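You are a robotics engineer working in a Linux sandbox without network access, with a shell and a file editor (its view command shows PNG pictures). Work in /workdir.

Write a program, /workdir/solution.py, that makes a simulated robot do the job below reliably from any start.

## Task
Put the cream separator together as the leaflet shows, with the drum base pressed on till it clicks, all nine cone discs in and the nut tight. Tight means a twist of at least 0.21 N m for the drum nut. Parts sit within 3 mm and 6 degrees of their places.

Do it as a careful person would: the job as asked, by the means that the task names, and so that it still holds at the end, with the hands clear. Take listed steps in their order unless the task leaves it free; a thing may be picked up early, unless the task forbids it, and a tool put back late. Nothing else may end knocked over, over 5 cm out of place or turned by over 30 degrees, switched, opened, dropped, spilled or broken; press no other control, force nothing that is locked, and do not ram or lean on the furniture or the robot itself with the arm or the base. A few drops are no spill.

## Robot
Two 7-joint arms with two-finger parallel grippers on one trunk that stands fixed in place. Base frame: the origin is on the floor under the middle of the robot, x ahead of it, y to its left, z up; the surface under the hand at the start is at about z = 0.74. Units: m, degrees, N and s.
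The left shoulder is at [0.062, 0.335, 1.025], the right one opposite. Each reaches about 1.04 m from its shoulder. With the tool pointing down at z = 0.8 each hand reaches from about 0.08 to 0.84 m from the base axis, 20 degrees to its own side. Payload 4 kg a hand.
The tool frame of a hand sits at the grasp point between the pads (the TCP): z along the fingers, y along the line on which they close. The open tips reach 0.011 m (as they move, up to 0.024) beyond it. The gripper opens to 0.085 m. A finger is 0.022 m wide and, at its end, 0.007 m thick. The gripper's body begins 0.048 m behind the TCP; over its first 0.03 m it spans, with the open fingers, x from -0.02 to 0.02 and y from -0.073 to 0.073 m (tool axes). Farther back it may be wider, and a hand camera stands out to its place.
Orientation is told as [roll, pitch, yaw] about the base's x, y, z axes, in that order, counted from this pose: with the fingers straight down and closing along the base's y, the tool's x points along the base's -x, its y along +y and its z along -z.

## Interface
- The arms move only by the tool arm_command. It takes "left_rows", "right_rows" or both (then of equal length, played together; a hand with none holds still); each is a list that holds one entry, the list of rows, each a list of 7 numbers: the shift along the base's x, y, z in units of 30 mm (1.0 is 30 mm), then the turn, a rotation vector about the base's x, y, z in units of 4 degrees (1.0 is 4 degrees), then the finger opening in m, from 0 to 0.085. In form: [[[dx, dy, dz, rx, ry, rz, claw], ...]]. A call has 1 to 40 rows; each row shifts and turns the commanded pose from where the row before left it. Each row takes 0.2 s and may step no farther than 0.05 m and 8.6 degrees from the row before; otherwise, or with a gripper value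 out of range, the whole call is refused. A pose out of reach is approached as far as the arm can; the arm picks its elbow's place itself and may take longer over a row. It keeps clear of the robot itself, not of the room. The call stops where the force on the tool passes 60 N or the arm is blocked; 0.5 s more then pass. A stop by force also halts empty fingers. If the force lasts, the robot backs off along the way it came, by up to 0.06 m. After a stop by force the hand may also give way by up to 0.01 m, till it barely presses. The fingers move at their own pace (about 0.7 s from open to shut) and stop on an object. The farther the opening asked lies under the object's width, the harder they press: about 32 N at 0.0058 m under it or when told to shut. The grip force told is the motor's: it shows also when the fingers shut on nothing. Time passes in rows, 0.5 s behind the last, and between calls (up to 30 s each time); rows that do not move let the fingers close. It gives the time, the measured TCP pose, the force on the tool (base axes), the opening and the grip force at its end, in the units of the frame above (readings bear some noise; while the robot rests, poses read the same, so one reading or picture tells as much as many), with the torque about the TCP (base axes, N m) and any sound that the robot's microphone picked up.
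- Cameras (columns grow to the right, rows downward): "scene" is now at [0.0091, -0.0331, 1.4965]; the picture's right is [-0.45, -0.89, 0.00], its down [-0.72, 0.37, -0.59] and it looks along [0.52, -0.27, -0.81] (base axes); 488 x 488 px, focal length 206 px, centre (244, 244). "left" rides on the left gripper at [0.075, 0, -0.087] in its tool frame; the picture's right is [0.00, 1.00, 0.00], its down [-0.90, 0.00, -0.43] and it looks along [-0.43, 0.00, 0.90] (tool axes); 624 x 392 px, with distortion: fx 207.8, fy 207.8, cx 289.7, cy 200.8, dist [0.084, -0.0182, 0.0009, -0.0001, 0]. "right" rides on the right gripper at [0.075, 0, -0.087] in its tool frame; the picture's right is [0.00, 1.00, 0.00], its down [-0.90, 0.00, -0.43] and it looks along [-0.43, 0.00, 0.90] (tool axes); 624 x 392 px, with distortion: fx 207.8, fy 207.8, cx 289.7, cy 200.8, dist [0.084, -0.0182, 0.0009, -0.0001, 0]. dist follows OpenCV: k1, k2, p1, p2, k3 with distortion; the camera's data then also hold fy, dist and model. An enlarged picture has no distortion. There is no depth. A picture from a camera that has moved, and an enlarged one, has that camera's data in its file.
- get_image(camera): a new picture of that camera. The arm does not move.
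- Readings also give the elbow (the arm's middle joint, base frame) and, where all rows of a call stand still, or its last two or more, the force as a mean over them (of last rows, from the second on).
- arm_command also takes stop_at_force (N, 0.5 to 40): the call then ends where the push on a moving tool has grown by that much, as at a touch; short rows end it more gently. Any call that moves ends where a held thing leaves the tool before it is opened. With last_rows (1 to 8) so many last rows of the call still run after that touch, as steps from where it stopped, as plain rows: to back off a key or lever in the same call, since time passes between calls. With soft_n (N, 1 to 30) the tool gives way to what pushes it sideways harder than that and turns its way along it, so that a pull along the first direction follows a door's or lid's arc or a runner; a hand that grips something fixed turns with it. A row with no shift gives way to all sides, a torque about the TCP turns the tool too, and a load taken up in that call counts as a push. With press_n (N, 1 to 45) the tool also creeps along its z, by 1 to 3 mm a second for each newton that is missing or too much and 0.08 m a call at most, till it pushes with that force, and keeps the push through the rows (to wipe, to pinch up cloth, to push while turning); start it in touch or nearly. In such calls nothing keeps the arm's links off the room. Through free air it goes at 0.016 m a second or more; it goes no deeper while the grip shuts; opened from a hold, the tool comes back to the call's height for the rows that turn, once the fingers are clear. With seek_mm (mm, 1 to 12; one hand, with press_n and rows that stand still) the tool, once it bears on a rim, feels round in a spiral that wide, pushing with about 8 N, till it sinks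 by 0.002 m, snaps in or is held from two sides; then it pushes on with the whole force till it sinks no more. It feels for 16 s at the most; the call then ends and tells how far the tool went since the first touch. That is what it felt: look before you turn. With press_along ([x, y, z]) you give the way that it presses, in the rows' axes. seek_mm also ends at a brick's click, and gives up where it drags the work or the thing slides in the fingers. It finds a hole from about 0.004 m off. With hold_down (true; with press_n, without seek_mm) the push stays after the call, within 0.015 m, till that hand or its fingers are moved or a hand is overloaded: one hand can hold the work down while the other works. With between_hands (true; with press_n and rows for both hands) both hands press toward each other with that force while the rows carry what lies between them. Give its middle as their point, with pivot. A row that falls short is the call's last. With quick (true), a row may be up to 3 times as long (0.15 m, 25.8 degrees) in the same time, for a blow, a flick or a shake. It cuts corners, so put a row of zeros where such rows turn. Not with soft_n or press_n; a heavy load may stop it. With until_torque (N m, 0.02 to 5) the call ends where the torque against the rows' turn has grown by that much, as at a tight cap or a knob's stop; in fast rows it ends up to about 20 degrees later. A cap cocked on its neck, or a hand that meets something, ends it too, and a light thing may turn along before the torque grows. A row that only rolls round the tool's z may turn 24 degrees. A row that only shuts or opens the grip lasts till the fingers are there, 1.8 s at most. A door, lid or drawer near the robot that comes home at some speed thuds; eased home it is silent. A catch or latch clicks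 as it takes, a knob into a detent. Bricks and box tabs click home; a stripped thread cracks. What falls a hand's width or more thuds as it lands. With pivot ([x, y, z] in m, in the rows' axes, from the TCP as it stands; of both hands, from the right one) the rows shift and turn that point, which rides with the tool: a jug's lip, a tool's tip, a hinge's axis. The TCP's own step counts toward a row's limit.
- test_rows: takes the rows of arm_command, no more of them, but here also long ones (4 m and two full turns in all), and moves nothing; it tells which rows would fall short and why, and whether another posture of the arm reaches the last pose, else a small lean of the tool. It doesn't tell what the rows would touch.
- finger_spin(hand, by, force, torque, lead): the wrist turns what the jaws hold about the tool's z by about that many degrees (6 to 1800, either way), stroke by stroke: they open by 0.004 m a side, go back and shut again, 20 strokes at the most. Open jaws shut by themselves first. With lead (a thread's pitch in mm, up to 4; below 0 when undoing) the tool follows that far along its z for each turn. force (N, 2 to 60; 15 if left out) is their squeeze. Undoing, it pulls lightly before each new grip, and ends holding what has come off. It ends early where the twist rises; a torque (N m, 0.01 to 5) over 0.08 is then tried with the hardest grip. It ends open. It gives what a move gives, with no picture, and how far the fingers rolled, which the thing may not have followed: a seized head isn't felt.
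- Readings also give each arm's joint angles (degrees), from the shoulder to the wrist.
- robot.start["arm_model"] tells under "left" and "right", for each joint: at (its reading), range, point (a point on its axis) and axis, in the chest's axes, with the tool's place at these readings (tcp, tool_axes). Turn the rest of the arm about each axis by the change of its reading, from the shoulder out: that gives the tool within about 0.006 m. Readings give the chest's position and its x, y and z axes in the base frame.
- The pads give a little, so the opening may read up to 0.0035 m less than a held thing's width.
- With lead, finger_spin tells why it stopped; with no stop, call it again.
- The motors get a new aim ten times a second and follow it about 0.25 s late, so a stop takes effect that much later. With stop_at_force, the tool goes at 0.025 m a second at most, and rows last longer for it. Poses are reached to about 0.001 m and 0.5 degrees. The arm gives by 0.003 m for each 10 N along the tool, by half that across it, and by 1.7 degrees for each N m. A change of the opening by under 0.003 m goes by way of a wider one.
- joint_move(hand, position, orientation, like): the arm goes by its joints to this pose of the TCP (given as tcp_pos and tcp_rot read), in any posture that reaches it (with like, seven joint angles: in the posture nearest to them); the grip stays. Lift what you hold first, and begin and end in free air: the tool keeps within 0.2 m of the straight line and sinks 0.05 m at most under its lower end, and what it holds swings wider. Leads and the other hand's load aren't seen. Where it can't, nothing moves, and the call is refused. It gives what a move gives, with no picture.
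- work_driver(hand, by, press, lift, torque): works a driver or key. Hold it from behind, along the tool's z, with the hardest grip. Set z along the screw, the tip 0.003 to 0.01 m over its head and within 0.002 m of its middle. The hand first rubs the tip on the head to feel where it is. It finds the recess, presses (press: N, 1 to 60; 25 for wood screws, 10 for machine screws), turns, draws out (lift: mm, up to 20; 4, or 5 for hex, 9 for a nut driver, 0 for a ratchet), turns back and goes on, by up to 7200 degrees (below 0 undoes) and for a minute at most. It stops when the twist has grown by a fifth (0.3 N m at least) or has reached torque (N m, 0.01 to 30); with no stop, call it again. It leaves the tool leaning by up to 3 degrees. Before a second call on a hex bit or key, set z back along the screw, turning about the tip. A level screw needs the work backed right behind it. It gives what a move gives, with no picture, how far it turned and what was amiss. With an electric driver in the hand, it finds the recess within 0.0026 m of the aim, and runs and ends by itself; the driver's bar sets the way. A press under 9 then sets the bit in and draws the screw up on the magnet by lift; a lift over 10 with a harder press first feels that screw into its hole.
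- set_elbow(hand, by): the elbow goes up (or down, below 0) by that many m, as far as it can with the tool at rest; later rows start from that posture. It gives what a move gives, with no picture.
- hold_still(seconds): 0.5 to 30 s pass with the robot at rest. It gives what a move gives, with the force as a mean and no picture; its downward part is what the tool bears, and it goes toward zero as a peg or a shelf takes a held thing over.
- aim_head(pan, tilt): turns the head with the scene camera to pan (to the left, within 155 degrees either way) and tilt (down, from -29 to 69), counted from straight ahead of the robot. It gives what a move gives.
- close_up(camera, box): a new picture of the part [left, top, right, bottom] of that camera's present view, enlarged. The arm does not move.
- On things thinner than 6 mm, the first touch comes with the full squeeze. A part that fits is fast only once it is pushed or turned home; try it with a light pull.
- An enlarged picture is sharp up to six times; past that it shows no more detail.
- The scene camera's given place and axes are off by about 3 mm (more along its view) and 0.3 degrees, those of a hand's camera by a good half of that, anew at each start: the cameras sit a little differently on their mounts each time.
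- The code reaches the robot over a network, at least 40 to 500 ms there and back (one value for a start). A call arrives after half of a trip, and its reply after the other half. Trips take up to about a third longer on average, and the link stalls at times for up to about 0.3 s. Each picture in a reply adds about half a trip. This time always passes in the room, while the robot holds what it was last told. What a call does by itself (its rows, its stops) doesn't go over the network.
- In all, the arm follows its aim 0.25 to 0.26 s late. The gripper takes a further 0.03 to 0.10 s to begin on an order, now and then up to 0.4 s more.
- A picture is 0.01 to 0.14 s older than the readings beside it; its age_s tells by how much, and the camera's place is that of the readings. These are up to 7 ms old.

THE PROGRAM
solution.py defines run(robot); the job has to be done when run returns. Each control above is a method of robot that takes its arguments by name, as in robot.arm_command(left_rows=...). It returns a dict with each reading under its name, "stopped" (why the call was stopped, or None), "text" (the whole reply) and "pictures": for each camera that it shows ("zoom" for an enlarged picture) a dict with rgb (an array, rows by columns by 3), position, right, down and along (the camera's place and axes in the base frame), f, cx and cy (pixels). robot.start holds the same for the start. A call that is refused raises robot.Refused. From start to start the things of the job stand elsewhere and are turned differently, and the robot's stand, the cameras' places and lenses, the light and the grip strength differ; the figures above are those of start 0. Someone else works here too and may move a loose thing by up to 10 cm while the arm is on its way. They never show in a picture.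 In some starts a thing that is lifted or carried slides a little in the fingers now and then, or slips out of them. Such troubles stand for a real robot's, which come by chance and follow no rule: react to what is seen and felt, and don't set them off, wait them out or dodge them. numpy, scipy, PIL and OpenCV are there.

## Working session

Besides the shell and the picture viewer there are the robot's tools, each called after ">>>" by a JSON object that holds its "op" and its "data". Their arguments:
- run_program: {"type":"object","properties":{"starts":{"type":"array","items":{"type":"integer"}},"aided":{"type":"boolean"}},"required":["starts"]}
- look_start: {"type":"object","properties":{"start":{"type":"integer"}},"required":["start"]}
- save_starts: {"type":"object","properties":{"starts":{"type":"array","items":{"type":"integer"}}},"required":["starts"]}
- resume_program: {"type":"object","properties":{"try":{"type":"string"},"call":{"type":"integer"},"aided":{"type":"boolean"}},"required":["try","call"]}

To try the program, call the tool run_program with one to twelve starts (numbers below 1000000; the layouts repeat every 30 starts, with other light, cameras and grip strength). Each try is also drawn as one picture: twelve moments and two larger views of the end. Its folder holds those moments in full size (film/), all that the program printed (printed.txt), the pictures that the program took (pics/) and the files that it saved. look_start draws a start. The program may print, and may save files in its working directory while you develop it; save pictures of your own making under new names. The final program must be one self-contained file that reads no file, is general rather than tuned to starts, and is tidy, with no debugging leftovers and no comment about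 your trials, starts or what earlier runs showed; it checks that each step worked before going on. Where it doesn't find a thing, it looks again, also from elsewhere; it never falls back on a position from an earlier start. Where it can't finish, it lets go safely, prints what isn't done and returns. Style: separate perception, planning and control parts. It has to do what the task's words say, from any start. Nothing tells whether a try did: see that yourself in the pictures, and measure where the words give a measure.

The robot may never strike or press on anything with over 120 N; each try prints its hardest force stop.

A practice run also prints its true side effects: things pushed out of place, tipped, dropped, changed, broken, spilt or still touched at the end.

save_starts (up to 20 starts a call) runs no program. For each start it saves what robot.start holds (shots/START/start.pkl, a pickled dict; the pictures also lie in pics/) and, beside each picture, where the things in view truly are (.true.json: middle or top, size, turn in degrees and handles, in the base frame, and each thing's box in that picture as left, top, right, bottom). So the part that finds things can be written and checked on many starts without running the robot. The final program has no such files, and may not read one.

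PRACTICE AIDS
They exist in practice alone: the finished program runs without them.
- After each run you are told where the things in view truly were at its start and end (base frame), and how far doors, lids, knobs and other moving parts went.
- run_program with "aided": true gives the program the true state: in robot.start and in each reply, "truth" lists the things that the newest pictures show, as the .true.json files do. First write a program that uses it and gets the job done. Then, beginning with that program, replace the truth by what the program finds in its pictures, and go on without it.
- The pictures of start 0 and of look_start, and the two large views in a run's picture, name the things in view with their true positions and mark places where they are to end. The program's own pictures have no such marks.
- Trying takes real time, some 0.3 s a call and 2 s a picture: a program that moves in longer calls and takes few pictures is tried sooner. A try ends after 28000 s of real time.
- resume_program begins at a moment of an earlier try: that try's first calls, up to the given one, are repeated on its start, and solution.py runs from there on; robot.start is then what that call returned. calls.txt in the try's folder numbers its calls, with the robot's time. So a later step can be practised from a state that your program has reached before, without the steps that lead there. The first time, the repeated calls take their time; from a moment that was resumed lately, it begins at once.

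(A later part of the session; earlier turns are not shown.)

>>> {"op": "run_program", "data": {"starts": [1,2,3,4]}}

```text
start 1: the program crashed; ended at 4 s after 1 calls; force stops 0; side effects: none; picture: runs/013_start1/film.png
truly, at the start (base frame, m): separator base middle [0.513, -0.141, 0.794], turned -92.0 degrees; sealing ring middle [0.372, 0.298, 0.759], turned -88.0 degrees; cone disc middle [0.457, 0.301, 0.771], turned -88.0 degrees; cone disc middle [0.46, 0.213, 0.771], turned -88.0 degrees; cone disc middle [0.463, 0.125, 0.771], turned -88.0 degrees; cone disc middle [0.542, 0.304, 0.771], turned -88.0 degrees; cone disc middle [0.545, 0.216, 0.771], turned -88.0 degrees; cone disc middle [0.548, 0.128, 0.771], turned -88.0 degrees; cone disc middle [0.627, 0.307, 0.771], turned -88.0 degrees; cone disc middle [0.631, 0.219, 0.771], turned -88.0 degrees; cone disc middle [0.634, 0.131, 0.771], turned -88.0 degrees; top disc middle [0.637, 0.043, 0.779], turned -88.0 degrees; drum hood middle [0.356, 0.031, 0.785], turned 146.0 degrees; milk spout middle [0.378, -0.322, 0.764], turned 68.0 degrees; cream spout middle [0.349, -0.557, 0.765], turned -143.0 degrees; float chamber middle [0.618, -0.593, 0.764], turned 35.0 degrees
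truly, at the end (base frame, m): separator base middle [0.513, -0.141, 0.794], turned -92.0 degrees; sealing ring middle [0.372, 0.298, 0.759], turned -88.0 degrees; cone disc middle [0.457, 0.301, 0.771], turned -88.0 degrees; cone disc middle [0.46, 0.213, 0.771], turned -88.0 degrees; cone disc middle [0.463, 0.125, 0.771], turned -88.0 degrees; cone disc middle [0.542, 0.304, 0.771], turned -88.0 degrees; cone disc middle [0.545, 0.216, 0.771], turned -88.0 degrees; cone disc middle [0.548, 0.128, 0.771], turned -88.0 degrees; cone disc middle [0.627, 0.307, 0.771], turned -88.0 degrees; cone disc middle [0.631, 0.219, 0.771], turned -88.0 degrees; cone disc middle [0.634, 0.131, 0.771], turned -88.0 degrees; top disc middle [0.637, 0.043, 0.779], turned -88.0 degrees; drum hood middle [0.356, 0.031, 0.785], turned 146.0 degrees; milk spout middle [0.378, -0.322, 0.764], turned 68.0 degrees; cream spout middle [0.349, -0.557, 0.765], turned -143.0 degrees; float chamber middle [0.618, -0.593, 0.764], turned 35.0 degrees
)
  File "solution.py", line 1359, in get_ready
    views = self.survey()
  File "solution.py", line 1320, in survey
    self.travel(yawed(90 * self.arm.sign + shift[2], (x + shift[0], y + shift[1], SURVEY_HEIGHT)))
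    ~~~~~~~~~~~^^^^^^^^^^^^^^^^^^^^^^^^^^^^^^^^^^^^^^^^^^^^^^^^^^^^^^^^^^^^^^^^^^^^^^^^^^^^^^^^^^^
  File "solution.py", line 1284, in travel
    self.arm.travel(goal, self.bench.obstacles())
    ~~~~~~~~~~~~~~~^^^^^^^^^^^^^^^^^^^^^^^^^^^^^^
  File "solution.py", line 1172, in travel
    self.go(rise + self.leg(first, last, turn) + fall)
    ~~~~~~~^^^^^^^^^^^^^^^^^^^^^^^^^^^^^^^^^^^^^^^^^^^
  File "solution.py", line 1155, in go
    stopped = self.play(poses)
  File "solution.py", line 1127, in play
    stopped = self.command([before.step_to(after) for before, after in zip(way, way[1:])], **options)
  File "solution.py", line 1118, in command
    reply = self.link.call('arm_command', **{f'{self.side}_rows': [rows]}, **options)
  File "solution.py", line 1697, in _logged
    _p(_N[0], f"{r['time']:.0f}s", _where()[-28:], '' if control == 'arm_command' else control, side[0], pos, np.round(r[side + '_tcp_rot']).astype(int), 'F', np.array(r[side + '_force']), f"w{r[side + '_gripper_width'] * 1000:.1f}", 'q', np.round(r[side + '_joint angles'][2:]).astype(int), o or '', tail[:400])
    ~~^^^^^^^^^^^^^^^^^^^^^^^^^^^^^^^^^^^^^^^^^^^^^^^^^^^^^^^^^^^^^^^^^^^^^^^^^^^^^^^^^^^^^^^^^^^^^^^^^^^^^^^^^^^^^^^^^^^^^^^^^^^^^^^^^^^^^^^^^^^^^^^^^^^^^^^^^^^^^^^^^^^^^^^^^^^^^^^^^^^^^^^^^^^^^^^^^^^^^^^^^^^^^^^^^^^^^^^^^^^^^^^^^^^^^^^^^^^^^^^^^^^^^^^^^^^^^^^^^^^^^^^^^^^^^^^^^^^^^^^^^^^^^^^^^^^^^^^^^^^^^^^^^^
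  File "solution.py", line 1653, in _p
    def _p(*a): print(*a, file=_LOG, flush=True)
                ~~~~~^^^^^^^^^^^^^^^^^^^^^^^^^^^
TypeError: print() got an unexpected keyword argument 'file'

During handling of the above exception, another exception occurred:

Traceback (most recent call last):
  File "solution.py", line 1753, in run
    _p(_tb.format_exc()); _print('FAILED', repr(e)); _pk.dump(_FITS, open('fits.pkl', 'wb'))
    ~~^^^^^^^^^^^^^^^^^^
  File "solution.py", line 1653, in _p
    def _p(*a): print(*a, file=_LOG, flush=True)
                ~~~~~^^^^^^^^^^^^^^^^^^^^^^^^^^^
TypeError: print() got an unexpected keyword argument 'file'

start 2: the program crashed; ended at 5 s after 1 calls; force stops 0; side effects: none; picture: runs/013_start2/film.png
truly, at the start (base frame, m): separator base middle [0.405, -0.282, 0.794], turned -88.0 degrees; sealing ring middle [0.274, 0.162, 0.759], turned -93.0 degrees; cone disc middle [0.359, 0.158, 0.771], turned -93.0 degrees; cone disc middle [0.354, 0.07, 0.771], turned -93.0 degrees; cone disc middle [0.35, -0.018, 0.771], turned -93.0 degrees; cone disc middle [0.444, 0.153, 0.771], turned -93.0 degrees; cone disc middle [0.44, 0.065, 0.771], turned -93.0 degrees; cone disc middle [0.435, -0.022, 0.771], turned -93.0 degrees; cone disc middle [0.53, 0.149, 0.771], turned -93.0 degrees; cone disc middle [0.525, 0.061, 0.771], turned -93.0 degrees; cone disc middle [0.52, -0.027, 0.771], turned -93.0 degrees; top disc middle [0.515, -0.115, 0.779], turned -93.0 degrees; drum hood middle [0.253, 0.067, 0.785], turned 38.0 degrees; milk spout middle [0.274, -0.501, 0.764], turned 3.0 degrees; cream spout middle [0.286, -0.714, 0.764], turned -57.0 degrees; float chamber middle [0.566, -0.646, 0.766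], turned 8.0 degrees
truly, at the end (base frame, m): separator base middle [0.405, -0.282, 0.794], turned -88.0 degrees; sealing ring middle [0.274, 0.162, 0.759], turned -93.0 degrees; cone disc middle [0.359, 0.158, 0.771], turned -93.0 degrees; cone disc middle [0.354, 0.07, 0.771], turned -93.0 degrees; cone disc middle [0.35, -0.018, 0.771], turned -93.0 degrees; cone disc middle [0.444, 0.153, 0.771], turned -93.0 degrees; cone disc middle [0.44, 0.065, 0.771], turned -93.0 degrees; cone disc middle [0.435, -0.022, 0.771], turned -93.0 degrees; cone disc middle [0.53, 0.149, 0.771], turned -93.0 degrees; cone disc middle [0.525, 0.061, 0.771], turned -93.0 degrees; cone disc middle [0.52, -0.027, 0.771], turned -93.0 degrees; top disc middle [0.515, -0.115, 0.779], turned -93.0 degrees; drum hood middle [0.253, 0.067, 0.785], turned 38.0 degrees; milk spout middle [0.274, -0.501, 0.764], turned 3.0 degrees; cream spout middle [0.286, -0.714, 0.764], turned -57.0 degrees; float chamber middle [0.566, -0.646, 0.766], turned 8.0 degrees
)
  File "solution.py", line 1359, in get_ready
    views = self.survey()
  File "solution.py", line 1320, in survey
    self.travel(yawed(90 * self.arm.sign + shift[2], (x + shift[0], y + shift[1], SURVEY_HEIGHT)))
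    ~~~~~~~~~~~^^^^^^^^^^^^^^^^^^^^^^^^^^^^^^^^^^^^^^^^^^^^^^^^^^^^^^^^^^^^^^^^^^^^^^^^^^^^^^^^^^^
  File "solution.py", line 1284, in travel
    self.arm.travel(goal, self.bench.obstacles())
    ~~~~~~~~~~~~~~~^^^^^^^^^^^^^^^^^^^^^^^^^^^^^^
  File "solution.py", line 1172, in travel
    self.go(rise + self.leg(first, last, turn) + fall)
    ~~~~~~~^^^^^^^^^^^^^^^^^^^^^^^^^^^^^^^^^^^^^^^^^^^
  File "solution.py", line 1155, in go
    stopped = self.play(poses)
  File "solution.py", line 1127, in play
    stopped = self.command([before.step_to(after) for before, after in zip(way, way[1:])], **options)
  File "solution.py", line 1118, in command
    reply = self.link.call('arm_command', **{f'{self.side}_rows': [rows]}, **options)
  File "solution.py", line 1697, in _logged
    _p(_N[0], f"{r['time']:.0f}s", _where()[-28:], '' if control == 'arm_command' else control, side[0], pos, np.round(r[side + '_tcp_rot']).astype(int), 'F', np.array(r[side + '_force']), f"w{r[side + '_gripper_width'] * 1000:.1f}", 'q', np.round(r[side + '_joint angles'][2:]).astype(int), o or '', tail[:400])
    ~~^^^^^^^^^^^^^^^^^^^^^^^^^^^^^^^^^^^^^^^^^^^^^^^^^^^^^^^^^^^^^^^^^^^^^^^^^^^^^^^^^^^^^^^^^^^^^^^^^^^^^^^^^^^^^^^^^^^^^^^^^^^^^^^^^^^^^^^^^^^^^^^^^^^^^^^^^^^^^^^^^^^^^^^^^^^^^^^^^^^^^^^^^^^^^^^^^^^^^^^^^^^^^^^^^^^^^^^^^^^^^^^^^^^^^^^^^^^^^^^^^^^^^^^^^^^^^^^^^^^^^^^^^^^^^^^^^^^^^^^^^^^^^^^^^^^^^^^^^^^^^^^^^^
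  File "solution.py", line 1653, in _p
    def _p(*a): print(*a, file=_LOG, flush=True)
                ~~~~~^^^^^^^^^^^^^^^^^^^^^^^^^^^
TypeError: print() got an unexpected keyword argument 'file'

During handling of the above exception, another exception occurred:

Traceback (most recent call last):
  File "solution.py", line 1753, in run
    _p(_tb.format_exc()); _print('FAILED', repr(e)); _pk.dump(_FITS, open('fits.pkl', 'wb'))
    ~~^^^^^^^^^^^^^^^^^^
  File "solution.py", line 1653, in _p
    def _p(*a): print(*a, file=_LOG, flush=True)
                ~~~~~^^^^^^^^^^^^^^^^^^^^^^^^^^^
TypeError: print() got an unexpected keyword argument 'file'

start 3: the program crashed; ended at 5 s after 1 calls; force stops 0; side effects: none; picture: runs/013_start3/film.png
truly, at the start (base frame, m): separator base middle [0.608, -0.281, 0.794], turned -90.0 degrees; sealing ring middle [0.462, 0.133, 0.759], turned -89.0 degrees; cone disc middle [0.548, 0.134, 0.771], turned -89.0 degrees; cone disc middle [0.549, 0.046, 0.771], turned -89.0 degrees; cone disc middle [0.55, -0.042, 0.771], turned -89.0 degrees; cone disc middle [0.633, 0.135, 0.771], turned -89.0 degrees; cone disc middle [0.634, 0.047, 0.771], turned -89.0 degrees; cone disc middle [0.635, -0.041, 0.771], turned -89.0 degrees; cone disc middle [0.718, 0.136, 0.771], turned -89.0 degrees; cone disc middle [0.719, 0.048, 0.771], turned -89.0 degrees; cone disc middle [0.72, -0.04, 0.771], turned -89.0 degrees; top disc middle [0.722, -0.128, 0.779], turned -89.0 degrees; drum hood middle [0.456, -0.077, 0.785], turned -69.0 degrees; milk spout middle [0.491, -0.474, 0.764], turned -10.0 degrees; cream spout middle [0.538, -0.803, 0.76], turned 84.0 degrees; float chamber middle [0.729, -0.689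, 0.766], turned -40.0 degrees
truly, at the end (base frame, m): separator base middle [0.608, -0.281, 0.794], turned -90.0 degrees; sealing ring middle [0.462, 0.133, 0.759], turned -89.0 degrees; cone disc middle [0.548, 0.134, 0.771], turned -89.0 degrees; cone disc middle [0.549, 0.046, 0.771], turned -89.0 degrees; cone disc middle [0.55, -0.042, 0.771], turned -89.0 degrees; cone disc middle [0.633, 0.135, 0.771], turned -89.0 degrees; cone disc middle [0.634, 0.047, 0.771], turned -89.0 degrees; cone disc middle [0.635, -0.041, 0.771], turned -89.0 degrees; cone disc middle [0.718, 0.136, 0.771], turned -89.0 degrees; cone disc middle [0.719, 0.048, 0.771], turned -89.0 degrees; cone disc middle [0.72, -0.04, 0.771], turned -89.0 degrees; top disc middle [0.722, -0.128, 0.779], turned -89.0 degrees; drum hood middle [0.456, -0.077, 0.785], turned -69.0 degrees; milk spout middle [0.491, -0.474, 0.764], turned -10.0 degrees; cream spout middle [0.538, -0.803, 0.76], turned 84.0 degrees; float chamber middle [0.729, -0.689, 0.766], turned -40.0 degrees
)
  File "solution.py", line 1359, in get_ready
    views = self.survey()
  File "solution.py", line 1320, in survey
    self.travel(yawed(90 * self.arm.sign + shift[2], (x + shift[0], y + shift[1], SURVEY_HEIGHT)))
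    ~~~~~~~~~~~^^^^^^^^^^^^^^^^^^^^^^^^^^^^^^^^^^^^^^^^^^^^^^^^^^^^^^^^^^^^^^^^^^^^^^^^^^^^^^^^^^^
  File "solution.py", line 1284, in travel
    self.arm.travel(goal, self.bench.obstacles())
    ~~~~~~~~~~~~~~~^^^^^^^^^^^^^^^^^^^^^^^^^^^^^^
  File "solution.py", line 1172, in travel
    self.go(rise + self.leg(first, last, turn) + fall)
    ~~~~~~~^^^^^^^^^^^^^^^^^^^^^^^^^^^^^^^^^^^^^^^^^^^
  File "solution.py", line 1155, in go
    stopped = self.play(poses)
  File "solution.py", line 1127, in play
    stopped = self.command([before.step_to(after) for before, after in zip(way, way[1:])], **options)
  File "solution.py", line 1118, in command
    reply = self.link.call('arm_command', **{f'{self.side}_rows': [rows]}, **options)
  File "solution.py", line 1697, in _logged
    _p(_N[0], f"{r['time']:.0f}s", _where()[-28:], '' if control == 'arm_command' else control, side[0], pos, np.round(r[side + '_tcp_rot']).astype(int), 'F', np.array(r[side + '_force']), f"w{r[side + '_gripper_width'] * 1000:.1f}", 'q', np.round(r[side + '_joint angles'][2:]).astype(int), o or '', tail[:400])
    ~~^^^^^^^^^^^^^^^^^^^^^^^^^^^^^^^^^^^^^^^^^^^^^^^^^^^^^^^^^^^^^^^^^^^^^^^^^^^^^^^^^^^^^^^^^^^^^^^^^^^^^^^^^^^^^^^^^^^^^^^^^^^^^^^^^^^^^^^^^^^^^^^^^^^^^^^^^^^^^^^^^^^^^^^^^^^^^^^^^^^^^^^^^^^^^^^^^^^^^^^^^^^^^^^^^^^^^^^^^^^^^^^^^^^^^^^^^^^^^^^^^^^^^^^^^^^^^^^^^^^^^^^^^^^^^^^^^^^^^^^^^^^^^^^^^^^^^^^^^^^^^^^^^^
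  File "solution.py", line 1653, in _p
    def _p(*a): print(*a, file=_LOG, flush=True)
                ~~~~~^^^^^^^^^^^^^^^^^^^^^^^^^^^
TypeError: print() got an unexpected keyword argument 'file'

During handling of the above exception, another exception occurred:

Traceback (most recent call last):
  File "solution.py", line 1753, in run
    _p(_tb.format_exc()); _print('FAILED', repr(e)); _pk.dump(_FITS, open('fits.pkl', 'wb'))
    ~~^^^^^^^^^^^^^^^^^^
  File "solution.py", line 1653, in _p
    def _p(*a): print(*a, file=_LOG, flush=True)
                ~~~~~^^^^^^^^^^^^^^^^^^^^^^^^^^^
TypeError: print() got an unexpected keyword argument 'file'

start 4: the program crashed; ended at 5 s after 1 calls; force stops 0; side effects: none; picture: runs/013_start4/film.png
truly, at the start (base frame, m): separator base middle [0.552, -0.232, 0.794], turned -90.0 degrees; sealing ring middle [0.414, 0.175, 0.759], turned -90.0 degrees; cone disc middle [0.499, 0.175, 0.771], turned -90.0 degrees; cone disc middle [0.499, 0.087, 0.771], turned -90.0 degrees; cone disc middle [0.499, -0.001, 0.771], turned -90.0 degrees; cone disc middle [0.585, 0.175, 0.771], turned -90.0 degrees; cone disc middle [0.585, 0.087, 0.771], turned -90.0 degrees; cone disc middle [0.585, -0.001, 0.771], turned -90.0 degrees; cone disc middle [0.67, 0.175, 0.771], turned -90.0 degrees; cone disc middle [0.67, 0.087, 0.771], turned -90.0 degrees; cone disc middle [0.67, -0.001, 0.771], turned -90.0 degrees; top disc middle [0.67, -0.089, 0.779], turned -90.0 degrees; drum hood middle [0.539, 0.296, 0.777], turned -31.0 degrees; milk spout middle [0.453, -0.425, 0.764], turned 179.0 degrees; cream spout middle [0.498, -0.597, 0.764], turned -93.0 degrees; float chamber middle [0.7, -0.619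, 0.766], turned -37.0 degrees
truly, at the end (base frame, m): separator base middle [0.552, -0.232, 0.794], turned -90.0 degrees; sealing ring middle [0.414, 0.175, 0.759], turned -90.0 degrees; cone disc middle [0.499, 0.175, 0.771], turned -90.0 degrees; cone disc middle [0.499, 0.087, 0.771], turned -90.0 degrees; cone disc middle [0.499, -0.001, 0.771], turned -90.0 degrees; cone disc middle [0.585, 0.175, 0.771], turned -90.0 degrees; cone disc middle [0.585, 0.087, 0.771], turned -90.0 degrees; cone disc middle [0.585, -0.001, 0.771], turned -90.0 degrees; cone disc middle [0.67, 0.175, 0.771], turned -90.0 degrees; cone disc middle [0.67, 0.087, 0.771], turned -90.0 degrees; cone disc middle [0.67, -0.001, 0.771], turned -90.0 degrees; top disc middle [0.67, -0.089, 0.779], turned -90.0 degrees; drum hood middle [0.539, 0.296, 0.777], turned -31.0 degrees; milk spout middle [0.453, -0.425, 0.764], turned 179.0 degrees; cream spout middle [0.498, -0.597, 0.764], turned -93.0 degrees; float chamber middle [0.7, -0.619, 0.766], turned -37.0 degrees
)
  File "solution.py", line 1359, in get_ready
    views = self.survey()
  File "solution.py", line 1320, in survey
    self.travel(yawed(90 * self.arm.sign + shift[2], (x + shift[0], y + shift[1], SURVEY_HEIGHT)))
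    ~~~~~~~~~~~^^^^^^^^^^^^^^^^^^^^^^^^^^^^^^^^^^^^^^^^^^^^^^^^^^^^^^^^^^^^^^^^^^^^^^^^^^^^^^^^^^^
  File "solution.py", line 1284, in travel
    self.arm.travel(goal, self.bench.obstacles())
    ~~~~~~~~~~~~~~~^^^^^^^^^^^^^^^^^^^^^^^^^^^^^^
  File "solution.py", line 1172, in travel
    self.go(rise + self.leg(first, last, turn) + fall)
    ~~~~~~~^^^^^^^^^^^^^^^^^^^^^^^^^^^^^^^^^^^^^^^^^^^
  File "solution.py", line 1155, in go
    stopped = self.play(poses)
  File "solution.py", line 1127, in play
    stopped = self.command([before.step_to(after) for before, after in zip(way, way[1:])], **options)
  File "solution.py", line 1118, in command
    reply = self.link.call('arm_command', **{f'{self.side}_rows': [rows]}, **options)
  File "solution.py", line 1697, in _logged
    _p(_N[0], f"{r['time']:.0f}s", _where()[-28:], '' if control == 'arm_command' else control, side[0], pos, np.round(r[side + '_tcp_rot']).astype(int), 'F', np.array(r[side + '_force']), f"w{r[side + '_gripper_width'] * 1000:.1f}", 'q', np.round(r[side + '_joint angles'][2:]).astype(int), o or '', tail[:400])
    ~~^^^^^^^^^^^^^^^^^^^^^^^^^^^^^^^^^^^^^^^^^^^^^^^^^^^^^^^^^^^^^^^^^^^^^^^^^^^^^^^^^^^^^^^^^^^^^^^^^^^^^^^^^^^^^^^^^^^^^^^^^^^^^^^^^^^^^^^^^^^^^^^^^^^^^^^^^^^^^^^^^^^^^^^^^^^^^^^^^^^^^^^^^^^^^^^^^^^^^^^^^^^^^^^^^^^^^^^^^^^^^^^^^^^^^^^^^^^^^^^^^^^^^^^^^^^^^^^^^^^^^^^^^^^^^^^^^^^^^^^^^^^^^^^^^^^^^^^^^^^^^^^^^^
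  File "solution.py", line 1653, in _p
    def _p(*a): print(*a, file=_LOG, flush=True)
                ~~~~~^^^^^^^^^^^^^^^^^^^^^^^^^^^
TypeError: print() got an unexpected keyword argument 'file'

During handling of the above exception, another exception occurred:

Traceback (most recent call last):
  File "solution.py", line 1753, in run
    _p(_tb.format_exc()); _print('FAILED', repr(e)); _pk.dump(_FITS, open('fits.pkl', 'wb'))
    ~~^^^^^^^^^^^^^^^^^^
  File "solution.py", line 1653, in _p
    def _p(*a): print(*a, file=_LOG, flush=True)
                ~~~~~^^^^^^^^^^^^^^^^^^^^^^^^^^^
TypeError: print() got an unexpected keyword argument 'file'
```

```bash
cd /workdir/dev; ls -la . src; cat hooks.py; cat build.py; cat x2.py
```

```text
.:
total 204
drwxr-xr-x 3 agent agent  4096 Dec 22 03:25 .
drwxr-xr-x 8 agent agent  4096 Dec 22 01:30 ..
-rw-r--r-- 1 agent agent  4696 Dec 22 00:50 ba.py
-rw-r--r-- 1 agent agent  1653 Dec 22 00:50 ba1.py
-rw-r--r-- 1 agent agent  2086 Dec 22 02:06 ba2.py
-rw-r--r-- 1 agent agent  1450 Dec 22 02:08 ba3.py
-rw-r--r-- 1 agent agent   606 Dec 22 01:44 build.py
-rw-r--r-- 1 agent agent  1199 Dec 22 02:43 dbg.py
-rw-r--r-- 1 agent agent  1142 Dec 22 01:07 e1.py
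-rw-r--r-- 1 agent agent   326 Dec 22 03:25 ed.py
-rw-r--r-- 1 agent agent  2096 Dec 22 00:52 h2.py
-rw-r--r-- 1 agent agent  5839 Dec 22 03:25 hooks.py
-rw-r--r-- 1 agent agent  2428 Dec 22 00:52 hough.py
-rwxr-xr-x 1 agent agent   217 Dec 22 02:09 lg.sh
-rw-r--r-- 1 agent agent  4912 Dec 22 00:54 lib0.py
-rw-r--r-- 1 agent agent  1507 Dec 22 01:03 m2.py
-rw-r--r-- 1 agent agent  2007 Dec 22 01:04 m3.py
-rw-r--r-- 1 agent agent  1285 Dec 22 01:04 m4.py
-rw-r--r-- 1 agent agent  2985 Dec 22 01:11 m5.py
-rw-r--r-- 1 agent agent   750 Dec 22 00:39 mont.py
-rw-r--r-- 1 agent agent 74521 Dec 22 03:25 sep.py
drwxr-xr-x 2 agent agent  4096 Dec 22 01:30 src
-rw-r--r-- 1 agent agent  1976 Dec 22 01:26 survey_test.py
-rw-r--r-- 1 agent agent   773 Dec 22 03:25 t.py
-rw-r--r-- 1 agent agent  1092 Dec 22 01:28 t2.py
-rw-r--r-- 1 agent agent  3203 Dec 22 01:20 tools.py
-rw-r--r-- 1 agent agent   938 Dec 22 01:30 x1.py
-rw-r--r-- 1 agent agent   524 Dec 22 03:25 x2.py
-rw-r--r-- 1 agent agent   744 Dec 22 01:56 x3.py
-rw-r--r-- 1 agent agent   991 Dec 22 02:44 x4.py

src:
total 96
drwxr-xr-x 2 agent agent  4096 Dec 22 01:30 .
drwxr-xr-x 3 agent agent  4096 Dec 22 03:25 ..
-rw-r--r-- 1 agent agent  9218 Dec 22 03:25 10_geometry.py
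-rw-r--r-- 1 agent agent  6248 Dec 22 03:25 20_kit.py
-rw-r--r-- 1 agent agent  9636 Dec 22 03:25 30_perception.py
-rw-r--r-- 1 agent agent  9551 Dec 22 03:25 32_search.py
-rw-r--r-- 1 agent agent 13551 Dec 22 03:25 40_planning.py
-rw-r--r-- 1 agent agent  7970 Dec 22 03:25 50_control.py
-rw-r--r-- 1 agent agent 18347 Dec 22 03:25 60_job.py
# ---- development hooks (not part of the final program)
import pickle as _pk, base64 as _b64, io as _io, zlib as _z, sys as _sys, traceback as _tb, time as _time, copy as _copy
np.set_printoptions(precision=1, suppress=True, linewidth=200)
_SH = {k: v for k, v in list(globals().items()) if isinstance(v, Shape)}
_LOG = open('log.txt', 'w'); _N = [0]; _FITS = []; _JOB = [None]
def _p(*a): print(*a, file=_LOG, flush=True)
def _ps(p): return f'({p.p[0]:.1f},{p.p[1]:.1f},{p.p[2]:.1f} t{p.tilt:.1f} h{p.heading:.1f})'
def _enc(o):
    if isinstance(o, Shape):
        for k, v in _SH.items():
            if v is o: return ('#S', k)
        return ('#B', o.name, [[list(map(float, c)) for c in b] for b in o.blocks])
    if isinstance(o, Pose): return ('#P', o.p.tolist(), o.R.tolist())
    if isinstance(o, np.ndarray): return ('#A', o.tolist(), str(o.dtype))
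    if isinstance(o, np.generic): return o.item()
    if isinstance(o, (Thing, Camera, Bench, Slack, Reach)): return ('#O', type(o).__name__, _enc(o.__dict__))
    if isinstance(o, dict): return {k: _enc(v) for k, v in o.items()}
    if isinstance(o, (list, tuple)): return [_enc(v) for v in o]
    return o
def _dec(o):
    if isinstance(o, tuple):
        if o[0] == '#S': return _SH[o[1]]
        if o[0] == '#B': return Shape(o[1], blocks=tuple((tuple(a), tuple(b)) for a, b in o[2]))
        if o[0] == '#P': return Pose(o[1], o[2])
        if o[0] == '#A': return np.array(o[1], o[2])
        x = object.__new__(globals()[o[1]]); x.__dict__.update(_dec(o[2])); return x
    if isinstance(o, dict): return {k: _dec(v) for k, v in o.items()}
    if isinstance(o, list): return [_dec(v) for v in o]
    return o
def _where():
    return '>'.join(f.name for f in _tb.extract_stack()[:-2] if not f.name.startswith(('_', '<')) and f.name not in ('run', 'play', 'call', 'go', 'main', 'view', 'close_up'))[-60:]
_call = Link.call
_CMD = {}
def _logged(self, control, **k):
    _N[0] += 1
    before = self.readings
    r = _call(self, control, **k)
    if control == 'close_up':
        z = r['pictures']['zoom']; z['n'] = _N[0]; z['hand'] = k['camera']
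    o = {a: b for a, b in k.items() if not a.endswith('rows') and a != 'hand'}
    side = 'left' if 'left_rows' in k or k.get('hand') == 'left' else 'right'
    if 'left_tcp_pos' in r and control != 'close_up':
        pos = np.array(r[side + '_tcp_pos']) * 1000
        if control == 'arm_command':
            _CMD[side] = _CMD.get(side, np.array(before[side + '_tcp_pos']) * 1000) + 30 * np.array(k[side + '_rows'][0])[:, :3].sum(0)
        off = pos - _CMD.get(side, pos)
        if r['stopped'] or 'press_n' in k or control != 'arm_command': _CMD[side] = pos
        tail = ' '.join(l for l in r['text'].split('\n') if not l.startswith(('left_', 'right_', 'time', 'chest', 'head pan', 'left joints allow', 'right joints allow')))
        tail = tail.replace("the commanded pose now lies on the row's line, as far along as the tool got", '').replace('the force on the tool changed by as much as was asked', 'TOUCH')
        _p(_N[0], f"{r['time']:.0f}s", _where()[-28:], '' if control == 'arm_command' else control, side[0], pos, np.round(r[side + '_tcp_rot']).astype(int), 'F', np.array(r[side + '_force']), f"w{r[side + '_gripper_width'] * 1000:.1f}", 'q', np.round(r[side + '_joint angles'][2:]).astype(int), o or '', tail[:400])
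    return r
Link.call = _logged
_vinit = View.__init__
def _view(self, picture, camera):
    _vinit(self, picture, camera); self.n = picture.get('n'); self.raw = picture
    if self.n: _pk.dump((dict(picture), _enc(camera)), open(f'view{self.n:04d}.pkl', 'wb'))
View.__init__ = _view
_fit = fit
def fit(views, guess, slack, others=(), pivot=None, tries=60):
    f = _fit(views, guess, slack, others, pivot, tries)
    w = _where()
    if 'search' not in w:
        s = guess.pose.step_to(f.pose)
        _p('   fit', w.split('>')[-2] if w.endswith('>fit') else w.split('>')[-1], [v.n for v in views], guess.shape.name, _ps(f.pose), 'step', s, f'm{f.match:.2f} s{f.seen:.2f}')
        _FITS.append(dict(views=[v.n for v in views], where=w, guess=_enc(guess), slack=_enc(slack), others=_enc(list(others)), pivot=_enc(pivot), tries=tries, pose=_enc(f.pose), match=f.match, hiders=[_enc(v.hiders) for v in views], cams=[_enc(v.camera) for v in views]))
    return f
def _checkpoint(job, tag):
    st = dict(bench=job.bench, arm=job.arm.side, extra={k: v for k, v in job.__dict__.items() if k not in ('link', 'arms', 'arm', 'bench', 'random')}, sounds=job.link.sounds,
              arms={s: {k: (v if k != 'lens' else {a: b for a, b in v.items() if a != 'rgb'}) for k, v in a.__dict__.items() if k != 'link'} for s, a in job.arms.items()})
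    _pk.dump((_N[0], tag, _enc(st)), open(f'state{_N[0]:04d}.pkl', 'wb')); _pk.dump(_FITS, open('fits.pkl', 'wb'))
    _p('== checkpoint', _N[0], tag)
def _restore(robot, blob):
    n, tag, st = _pk.loads(_z.decompress(_b64.b64decode(blob))); st = _dec(st); _N[0] = n
    job = object.__new__(Job); job.link = Link(robot); job.arms = {}; job.bench = st['bench']; job.__dict__.update(st['extra']); job.random = np.random.default_rng(0); job.link.sounds = st.get('sounds', [])
    if 'left_tcp_pos' not in robot.start: job.link.call('hold_still', seconds=0.5)
    for s, d in st['arms'].items():
        a = object.__new__(Arm); a.__dict__.update(d); a.link = job.link; a.lens['rgb'] = np.zeros((392, 624, 3), np.uint8); job.arms[s] = a
    job.arm = job.arms[st['arm']]
    return job
_mount = Job.mount
def _mount_logged(self, shape):
    _JOB[0] = self; _checkpoint(self, shape.name)
    _mount(self, shape)
    t = self.bench.stack[-1]; b = self.bench.stack[0]; rel = b.pose.inverse @ t.pose
    _p('## placed', t.shape.name, _ps(rel), self.arm.side)
Job.mount = _mount_logged
_print = print
def print(*a):
    _p('!!', *a); _print(*a)
_STATE = None
import glob,sys,zlib,base64
src=''.join(open(f).read() for f in sorted(glob.glob('/workdir/dev/src/[0-9]*.py'))).rstrip()+'\n'
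open('/workdir/dev/sep.py','w').write(src)
if len(sys.argv)>1:
    out=src
    if sys.argv[1]!='final':
        out+='\n\n'+open('/workdir/dev/hooks.py').read()+'_UPTO = None\n'
        for f in sys.argv[2:]:
            if f.endswith('.pkl'): out+='_STATE = %r\n'%base64.b64encode(zlib.compress(open(f,'rb').read()))
            elif f.isdigit(): out+='_UPTO = %s\n'%f
            else: out+='\n\n'+open('/workdir/dev/'+f).read()
    open('/workdir/solution.py','w').write(out)
def run(robot):
    try:
        if _STATE: job = _restore(robot, _STATE)
        else:
            job = Job(robot)
            job.persist(job.get_ready)
        for a in job.arms.values(): _p(a.side, np.round(a.camera.mount_error, 2).tolist())
        for shape in ORDER[len(job.bench.stack) - 1:_UPTO]:
            job.persist(job.mount, shape)
        _checkpoint(job, 'end')
        job.park()
    except Exception as e:
        _p(_tb.format_exc()); _print('FAILED', repr(e)); _pk.dump(_FITS, open('fits.pkl', 'wb'))
```

```bash
cd /workdir/dev; cat src/60_job.py
```

```text
# ======================================================================================================
# The job
# ======================================================================================================

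SURVEY = (('left', 500, 230), ('right', 530, -40), ('right', 530, -330), ('right', 530, -650))
SURVEY_HEIGHT = 1160.0
WIDE_BOX = (100, 0, 480, 236)
NUT_PITCH, NUT_TORQUE = 1.5, 0.33


def padded(thing, margin):
    """Points that enclose the thing with a margin."""
    points = thing.skin()
    return points + margin * unit(points - thing.middle)


def misfit(shape, pose, goal):
    """How far a part's pose is off the nearest of the goal's: across, over it, in tilt and in heading."""
    wanted = goal.poses[np.argmin(angle_between(goal.poses.R[..., 0], pose.R[:, 0]))]
    shift = pose @ shape.ball[0] - wanted @ shape.ball[0]
    turn = angle_between(wanted.R[:, 0], pose.R[:, 0]) if shape in HEADINGS else 0.0
    return np.array([np.hypot(*shift[:2]), abs(shift[2]), angle_between(wanted.axis, pose.axis), turn])


class Worker:
    """Gets about with one arm at a time, while the other waits aside, and keeps track of the bench."""

    def __init__(self, robot):
        self.link = Link(robot)
        self.arms = {side: Arm(self.link, side) for side in ('right', 'left')}
        self.arm = self.arms['left']
        self.bench = Bench()

    def persist(self, step, *arguments, tries=4):
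        """Runs the step till it works, getting clear after each setback."""
        for tries_left in range(tries)[::-1]:
            try:
                return step(*arguments)
            except Setback as setback:
                print(f'Setback: {setback}.')
                self.get_clear()
                if not tries_left:
                    raise

    def get_clear(self):
        arm = self.arm
        with suppress(Setback):
            if not arm.load:
                arm.set_fingers(arm.width + 4)
            self.rise()

    def rise(self):
        """Lifts the hand, and its load, straight up out of whatever stands round it."""
        arm = self.arm
        near = [thing for thing in self.bench.loose + self.bench.stack
                if np.linalg.norm((thing.middle - arm.pose.p)[:2]) < 130]
        height = top_of(near + [self.bench.table]) + 25 - (arm.pose @ arm.points)[:, 2].min()
        if height > 0:
            arm.glide(arm.aim.shifted(height * UP), stride=15.0)

    def travel(self, goal):
        self.arm.travel(goal, self.bench.obstacles())

    def park(self):
        self.travel(yawed(130 * self.arm.sign, (290, 660 * self.arm.sign, 1150)))

    def use(self, arm):
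        if arm is not self.arm:
            self.park()
            self.arm = arm

    def go_to_see(self, point, sight, earlier=()):
        """Brings a hand to where the sight from its camera ends at the point."""
        for arm in sorted(self.arms.values(), key=lambda arm: arm is not self.arm)[:1 if self.arm.load else 2]:
            points = hand_points(arm.width if arm.load else WIDE_OPEN, arm.load)
            hand = plan_view(arm.reach, arm.mount.p, point, sight, points, self.bench, arm.pose, earlier)
            if hand:
                self.use(arm)
                if not arm.load:
                    arm.opening = WIDE_OPEN
                self.travel(hand)
                return hand
        raise Setback('there is no place to look from')

    def views_round(self, thing):
        hands = []
        for sight in (TO_LEFT, AHEAD, TO_RIGHT):
            hands.append(self.go_to_see(thing.middle, sight * (160 + thing.radius), hands))
            yield self.arm.look(padded(thing, 14))

    def survey(self):
        """Wide views of the whole table, from a little elsewhere each time."""
        shift = self.random.uniform(-50, 50, 3) * bool(self.bench.mats)
        views = []
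        for side, x, y in SURVEY:
            self.use(self.arms[side])
            self.arm.opening = WIDE_OPEN
            self.travel(yawed(90 * self.arm.sign + shift[2], (x + shift[0], y + shift[1], SURVEY_HEIGHT)))
            views.append(self.arm.view(WIDE_BOX))
        return views

    def take_stock(self, views):
        """Brings what is known of the loose parts up to date with these wide views."""
        bench = self.bench
        wanted = [*bench.to_mount] + [HOUSING, SOCKET] * (not bench.stack)
        sightings = [(0.585, thing) for thing in bench.loose]
        for view, shape in product(views, dict.fromkeys(wanted)):
            sightings += search(view, shape, TABLE_HEIGHT + RAISED.get(shape, 4.0), 12 if shape is DISC else 5)
        bench.loose = []
        for thing in pick_out(sightings, wanted, bench.stack[:1]):
            if thing.shape in ORDER:
                bench.add_loose(thing)
            else:
                (bench.stack if thing.shape is HOUSING else bench.fixtures).append(thing)

    def locate_leaflet(self):
        wide = self.link.wide_picture('scene')
        self.link.call('aim_head', pan=-13, tilt=40)
        middle, half = np.array([wide['cx'], wide['cy']]), 0.55 * wide['f']
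        picture = self.link.close_up('scene', [*(middle - half), *(middle + half)])
        leaflet = find_leaflet(View(picture, Camera(wide)))
        if leaflet is None:
            raise Setback('the leaflet is not to be seen')
        self.bench.fixtures = [leaflet]

    def calibrate(self, thing, level):
        """Looks from three sides at a thing on a known level, which gives its place and the camera's."""
        arm, views = self.arm, list(self.views_round(thing))
        thing.pose = fit(views, Thing(thing.shape, Pose((*thing.pose.p[:2], level))), Slack(5, 0.01, 0.01), tries=120).pose
        thing.pose = with_heading(views, thing).pose
        if arm is not self.arm or not calibrate(views, thing, arm.camera):
            raise Setback(f'the views of the {thing.shape.name} do not agree')

    def get_ready(self):
        bench = self.bench
        bench.stack = []
        views = self.survey()
        self.locate_leaflet()
        for view in views:
            view.hiders += bench.fixtures
        bench.mats = find_mats(views)
        self.take_stock(views)
        discs = [part for part in bench.loose if part.shape is DISC and part.pose.p[2] > TABLE_HEIGHT + 16]
        if not (bench.stack and discs):
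            raise Setback('the separator base or the discs are not to be seen')
        self.calibrate(bench.stack[0], TABLE_HEIGHT)
        self.use(self.arms['left'])
        self.calibrate(min(discs, key=lambda disc: np.linalg.norm(disc.pose.p - self.arm.reach.shoulder)),
                       TABLE_HEIGHT + RAISED[DISC])


class Fitter(Worker):
    """Takes parts and sets them down."""

    def __init__(self, robot):
        super().__init__(robot)
        self.random = np.random.default_rng(0)
        self.origin = None  # the pose in which the load was found
        self.lost_at = None  # where a part went missing
        self.misses = 0  # how often the load has failed to go in

    # ---- finding a part

    def known(self, shape):
        parts = [part for part in self.bench.loose if part.shape is shape]
        return min(parts, key=lambda part: np.linalg.norm(part.pose.p - self.bench.stack[0].pose.p), default=None)

    def find(self, shape):
        if self.lost_at is not None:
            place, self.lost_at = np.r_[self.lost_at[:2], TABLE_HEIGHT], None
            self.go_to_see(place, 380 * AHEAD)
            self.take_stock([self.arm.look(place + round_points(190, 0, 12))])
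        if not self.known(shape):
            self.take_stock(self.survey())
        if not self.known(shape):
            raise Setback(f'the {shape.name} is not to be seen')
        return self.known(shape)

    def measure(self, part):
        """Measures a loose part from where the hand hovers."""
        view = self.arm.look(padded(part, 16))
        found = fit([view], part, Slack(4, 4, 3), self.bench.standing(part, *self.bench.fixtures), tries=100)
        self.bench.loose.remove(part)
        if not found.good or rating(view, part.shape, found) < 0.55:
            self.lost_at = part.pose.p
            raise Setback(f'the {part.shape.name} is not where it was')
        part.pose = found.pose
        self.bench.add_loose(part)

    # ---- taking it

    def choose_grip(self, part, goal):
        best = None
        for arm in self.arms.values():
            extra = 0.0 if arm is self.arm else 1.0
            plan = plan_grip(arm.reach, part, goal, self.bench, arm.pose, best[0] - extra if best else np.inf)
            if plan:
                best = plan[0] + extra, arm, plan[1]
        return best and best[1:]

    def hover(self, part, goal):
        """Brings a hand over the part and measures it. Returns a grip that will do for the goal, or None."""
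        for _ in range(3):
            choice = self.choose_grip(part, goal)
            if choice is None:
                return None
            arm, grip = choice
            self.use(arm)
            arm.opening = max(grip.opening, 70.0)
            self.travel((part.pose @ grip.hand).shifted(HOVER * UP))
            self.measure(part)
            if free_way_in(part, grip, self.bench) > 1.0 and np.isfinite(arm.reach.strain(part.pose @ grip.hand)):
                return grip
        return None

    def take(self, part, grip):
        arm, hand = self.arm, part.pose @ grip.hand
        arm.opening = grip.opening
        arm.glide(hand.shifted((HOVER - 15) * UP))
        if arm.feel(hand, 5.0, stride=5.0) and arm.pose.p[2] > hand.p[2] + 2:
            raise Setback(f'the hand met something over the {part.shape.name}')
        arm.set_fingers(grip.width - 8)
        if abs(arm.width - grip.width) > 3:
            arm.set_fingers(grip.opening)
            raise Setback(f'the fingers missed the {part.shape.name}')
        arm.load, arm.load_width = Thing(part.shape, arm.pose.inverse @ part.pose), arm.width
        self.origin, self.misses = part.pose, 0
        self.bench.loose.remove(part)

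    def fetch(self, part, goal):
        """Takes the part; if no grip gets it to the goal from where it lies, it is laid elsewhere first."""
        grip = self.hover(part, goal)
        if grip is None:
            self.go_to_see(part.middle, (150 + part.radius) * AHEAD)
            self.measure(part)
            grip = self.hover(part, goal)
        if grip is None:
            self.lay_elsewhere(part, goal)
            grip = self.hover(self.known(part.shape), goal)
        if grip is None:
            raise Setback(f'there is no way to take the {part.shape.name}')
        self.take(self.known(part.shape), grip)

    def lay_elsewhere(self, part, goal):
        for pose in islice(free_places(part, self.bench), 150):
            stop = resting_place(pose, self.bench)
            onward = any(plan_grip(arm.reach, Thing(part.shape, pose), goal, self.bench, arm.pose, 3.0)
                         for arm in self.arms.values())
            grip = onward and self.hover(part, stop)
            if grip:
                self.take(part, grip)
                self.put_down(stop)
                return

    # ---- setting it down

    def hand_for(self, pose, height=0.0):
        return pose.shifted(height * UP) @ self.arm.load.pose.inverse

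    def choose_pose(self, goal):
        arm = self.arm
        plan = plan_setting(arm.reach, goal, arm.load, arm.width + 8, self.bench, arm.pose)
        if plan is None:
            raise Setback(f'the {arm.load.shape.name} cannot be brought there')
        return goal.poses[plan[1]]

    def measure_load(self, also=()):
        """Measures the load in the fingers. Returns the view, which holds these things too."""
        arm = self.arm
        held = Thing(arm.load.shape, arm.load_pose)
        view = arm.look(np.concatenate([padded(thing, 8) for thing in (held, *also)]))
        grasp = arm.pose.raised(4 - tip_reach(arm.width)).p
        fits = [fit([view], held, slack, self.bench.stack, grasp, 120) for slack in (Slack(1, 1.5, 2, 2), Slack(4, 5, 9, 6))]
        found = fits[fits[1].match > fits[0].match + 0.05]
        if not found.good:
            raise Setback(f'the {held.shape.name} does not sit in the fingers as it should')
        arm.load.pose = arm.pose.inverse @ found.pose
        view.hiders.append(Thing(held.shape, found.pose))
        return view

    def follow_stack(self, view, member):
        """Moves the stack to where the view shows this member of it. Returns whether it does."""
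        others = [thing for thing in self.bench.stack if thing is not member]
        found = fit([view], member, Slack(1.0, 0.3, 0.1, 0.3), others)
        if found.good:
            self.bench.move_stack(member, found.pose)
        return found.good

    def look_past_load(self, member):
        self.go_to_see(member.middle, (190 + member.radius) * BESIDE)
        view = self.arm.look(padded(member, 14))
        view.hiders.append(Thing(self.arm.load.shape, self.arm.load_pose))
        return view

    def stage(self, goal):
        """Carries the load over its goal and measures both. Returns the pose that the load is to take."""
        guides = [goal.base] if goal.base in self.bench.stack else []
        self.travel(self.hand_for(self.choose_pose(goal), goal.staging))
        view = self.measure_load(guides)
        if guides and not self.follow_stack(view, goal.base):
            if not self.follow_stack(self.look_past_load(goal.base), goal.base):
                self.put_back()
                self.relocate_stack()
                raise Setback('the separator is not where it was')
            self.travel(self.hand_for(self.choose_pose(goal), goal.staging))
            self.measure_load()
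        pose = self.choose_pose(goal)
        self.arm.glide(self.hand_for(pose, goal.staging), stride=8.0)
        return pose

    def lower(self, pose, goal, height):
        """Lowers the load to this height over the pose, giving way where it rubs."""
        arm = self.arm
        arm.feel(self.hand_for(pose, max(goal.entry + 4, height)), 4.0, stride=5.0)
        for force in (4.0, 6.0, 8.0):
            over = arm.load_pose.p[2] - pose.p[2] - height
            if not arm.feel(arm.aim.shifted(-(over + 3 * (height == 0)) * UP), force, stride=2.5):
                return
            if arm.load_pose.p[2] - pose.p[2] < height + 1.5:
                return
        raise Setback(f'the {arm.load.shape.name} does not go in')

    def release(self, opening):
        """Opens the fingers and draws them out. Returns the part where it was let go."""
        arm = self.arm
        part = Thing(arm.load.shape, arm.load_pose)
        arm.let_go(opening)
        self.bench.loose.append(part)
        self.rise()
        arm.set_fingers(WIDE_OPEN)
        return part

    def put_down(self, goal):
        self.lower(self.stage(goal), goal, 0.0)
        self.release(self.arm.width + 9)

    def put_back(self):
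        self.put_down(resting_place(self.origin, self.bench))

    def relocate_stack(self):
        raise Setback('not yet')


class Job(Fitter):
    """Builds up the separator."""

    def in_seat(self, shape, goal, view):
        """The part, if the view shows it in its seat."""
        guess = Thing(shape, goal.poses[0])
        found = fit([view], guess, Slack(1.2, 2.5, 2.5), self.bench.stack, tries=120)
        if found.good and (misfit(shape, found.pose, goal) < (2.2, 1.8, 3.0, 4.0)).all():
            return Thing(shape, found.pose.upright())
        return None

    def press_home(self):
        for force in (0.0, 12.0, 18.0):
            if force:
                self.arm.press(force)
            if any('snap' in sound or 'click' in sound for sound in self.link.sounds):
                return
        raise Setback('the drum base does not click')

    def screw_down(self, goal):
        arm = self.arm
        nut, grip_height = Thing(NUT, arm.load_pose), arm.load.pose.p[2]
        for _ in range(5):
            tight = arm.spin(1200, NUT_TORQUE, NUT_PITCH)
            nut.pose = fit([arm.look(padded(nut, 14))], nut, Slack(0.7, 4, 1.5), self.bench.stack, tries=100).pose
            if tight:
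                break
            arm.glide(arm.aim.shifted((nut.pose.p[2] - grip_height - arm.pose.p[2]) * UP), stride=4.0)
        arm.load, arm.load_width = Thing(NUT, arm.pose.inverse @ nut.pose), 0.0
        if not tight:
            raise Setback('the nut does not get tight')

    def insert(self, goal):
        """Takes the load into its seat or, where the hand has no room for that, as near as it can."""
        arm, shape = self.arm, self.arm.load.shape
        pose = self.stage(goal)
        opening = arm.width + (4 if shape is RING else 9)
        height = lowest_release(self.hand_for(pose), opening, self.bench.stack)
        if height is None:
            raise Setback('the hand has no room over the stack')
        self.lower(pose, goal, 11.0 if shape is NUT else height)
        if shape is NUT:
            arm.feel(arm.aim.shifted(-4 * UP), 4.0, stride=2.0)
            self.screw_down(goal)
        elif shape is DRUM:
            self.press_home()
        else:
            self.measure_load()
            if shape is RING:
                arm.settle(self.hand_for(pose, height))
            if (misfit(shape, arm.load_pose.shifted(-height * UP), goal) > (2.5, 3.0, 4.0, 4.0)).any():
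                raise Setback(f'the {shape.name} has shifted in the fingers')
        return self.release(opening)

    def mount(self, shape):
        bench, goal = self.bench, seat_for(shape, self.bench)
        if self.arm.load and self.misses > 1:
            self.put_back()
        if not self.arm.load:
            self.fetch(self.find(shape), goal)
        self.misses += 1
        try:
            part = self.insert(goal)
        except Setback:
            if not (self.arm.load or self.known(shape)) or shape is DISC:
                self.lost_at = self.arm.pose.p
            raise
        seated = self.in_seat(shape, goal, self.arm.look(padded(Thing(shape, goal.poses[0]), 12)))
        if seated is None:
            raise Setback(f'the {shape.name} does not sit right')
        bench.loose.remove(part)
        bench.stack.append(seated)


def run(robot):
    job = Job(robot)
    job.persist(job.get_ready)
    for shape in ORDER:
        job.persist(job.mount, shape)
    job.park()
```

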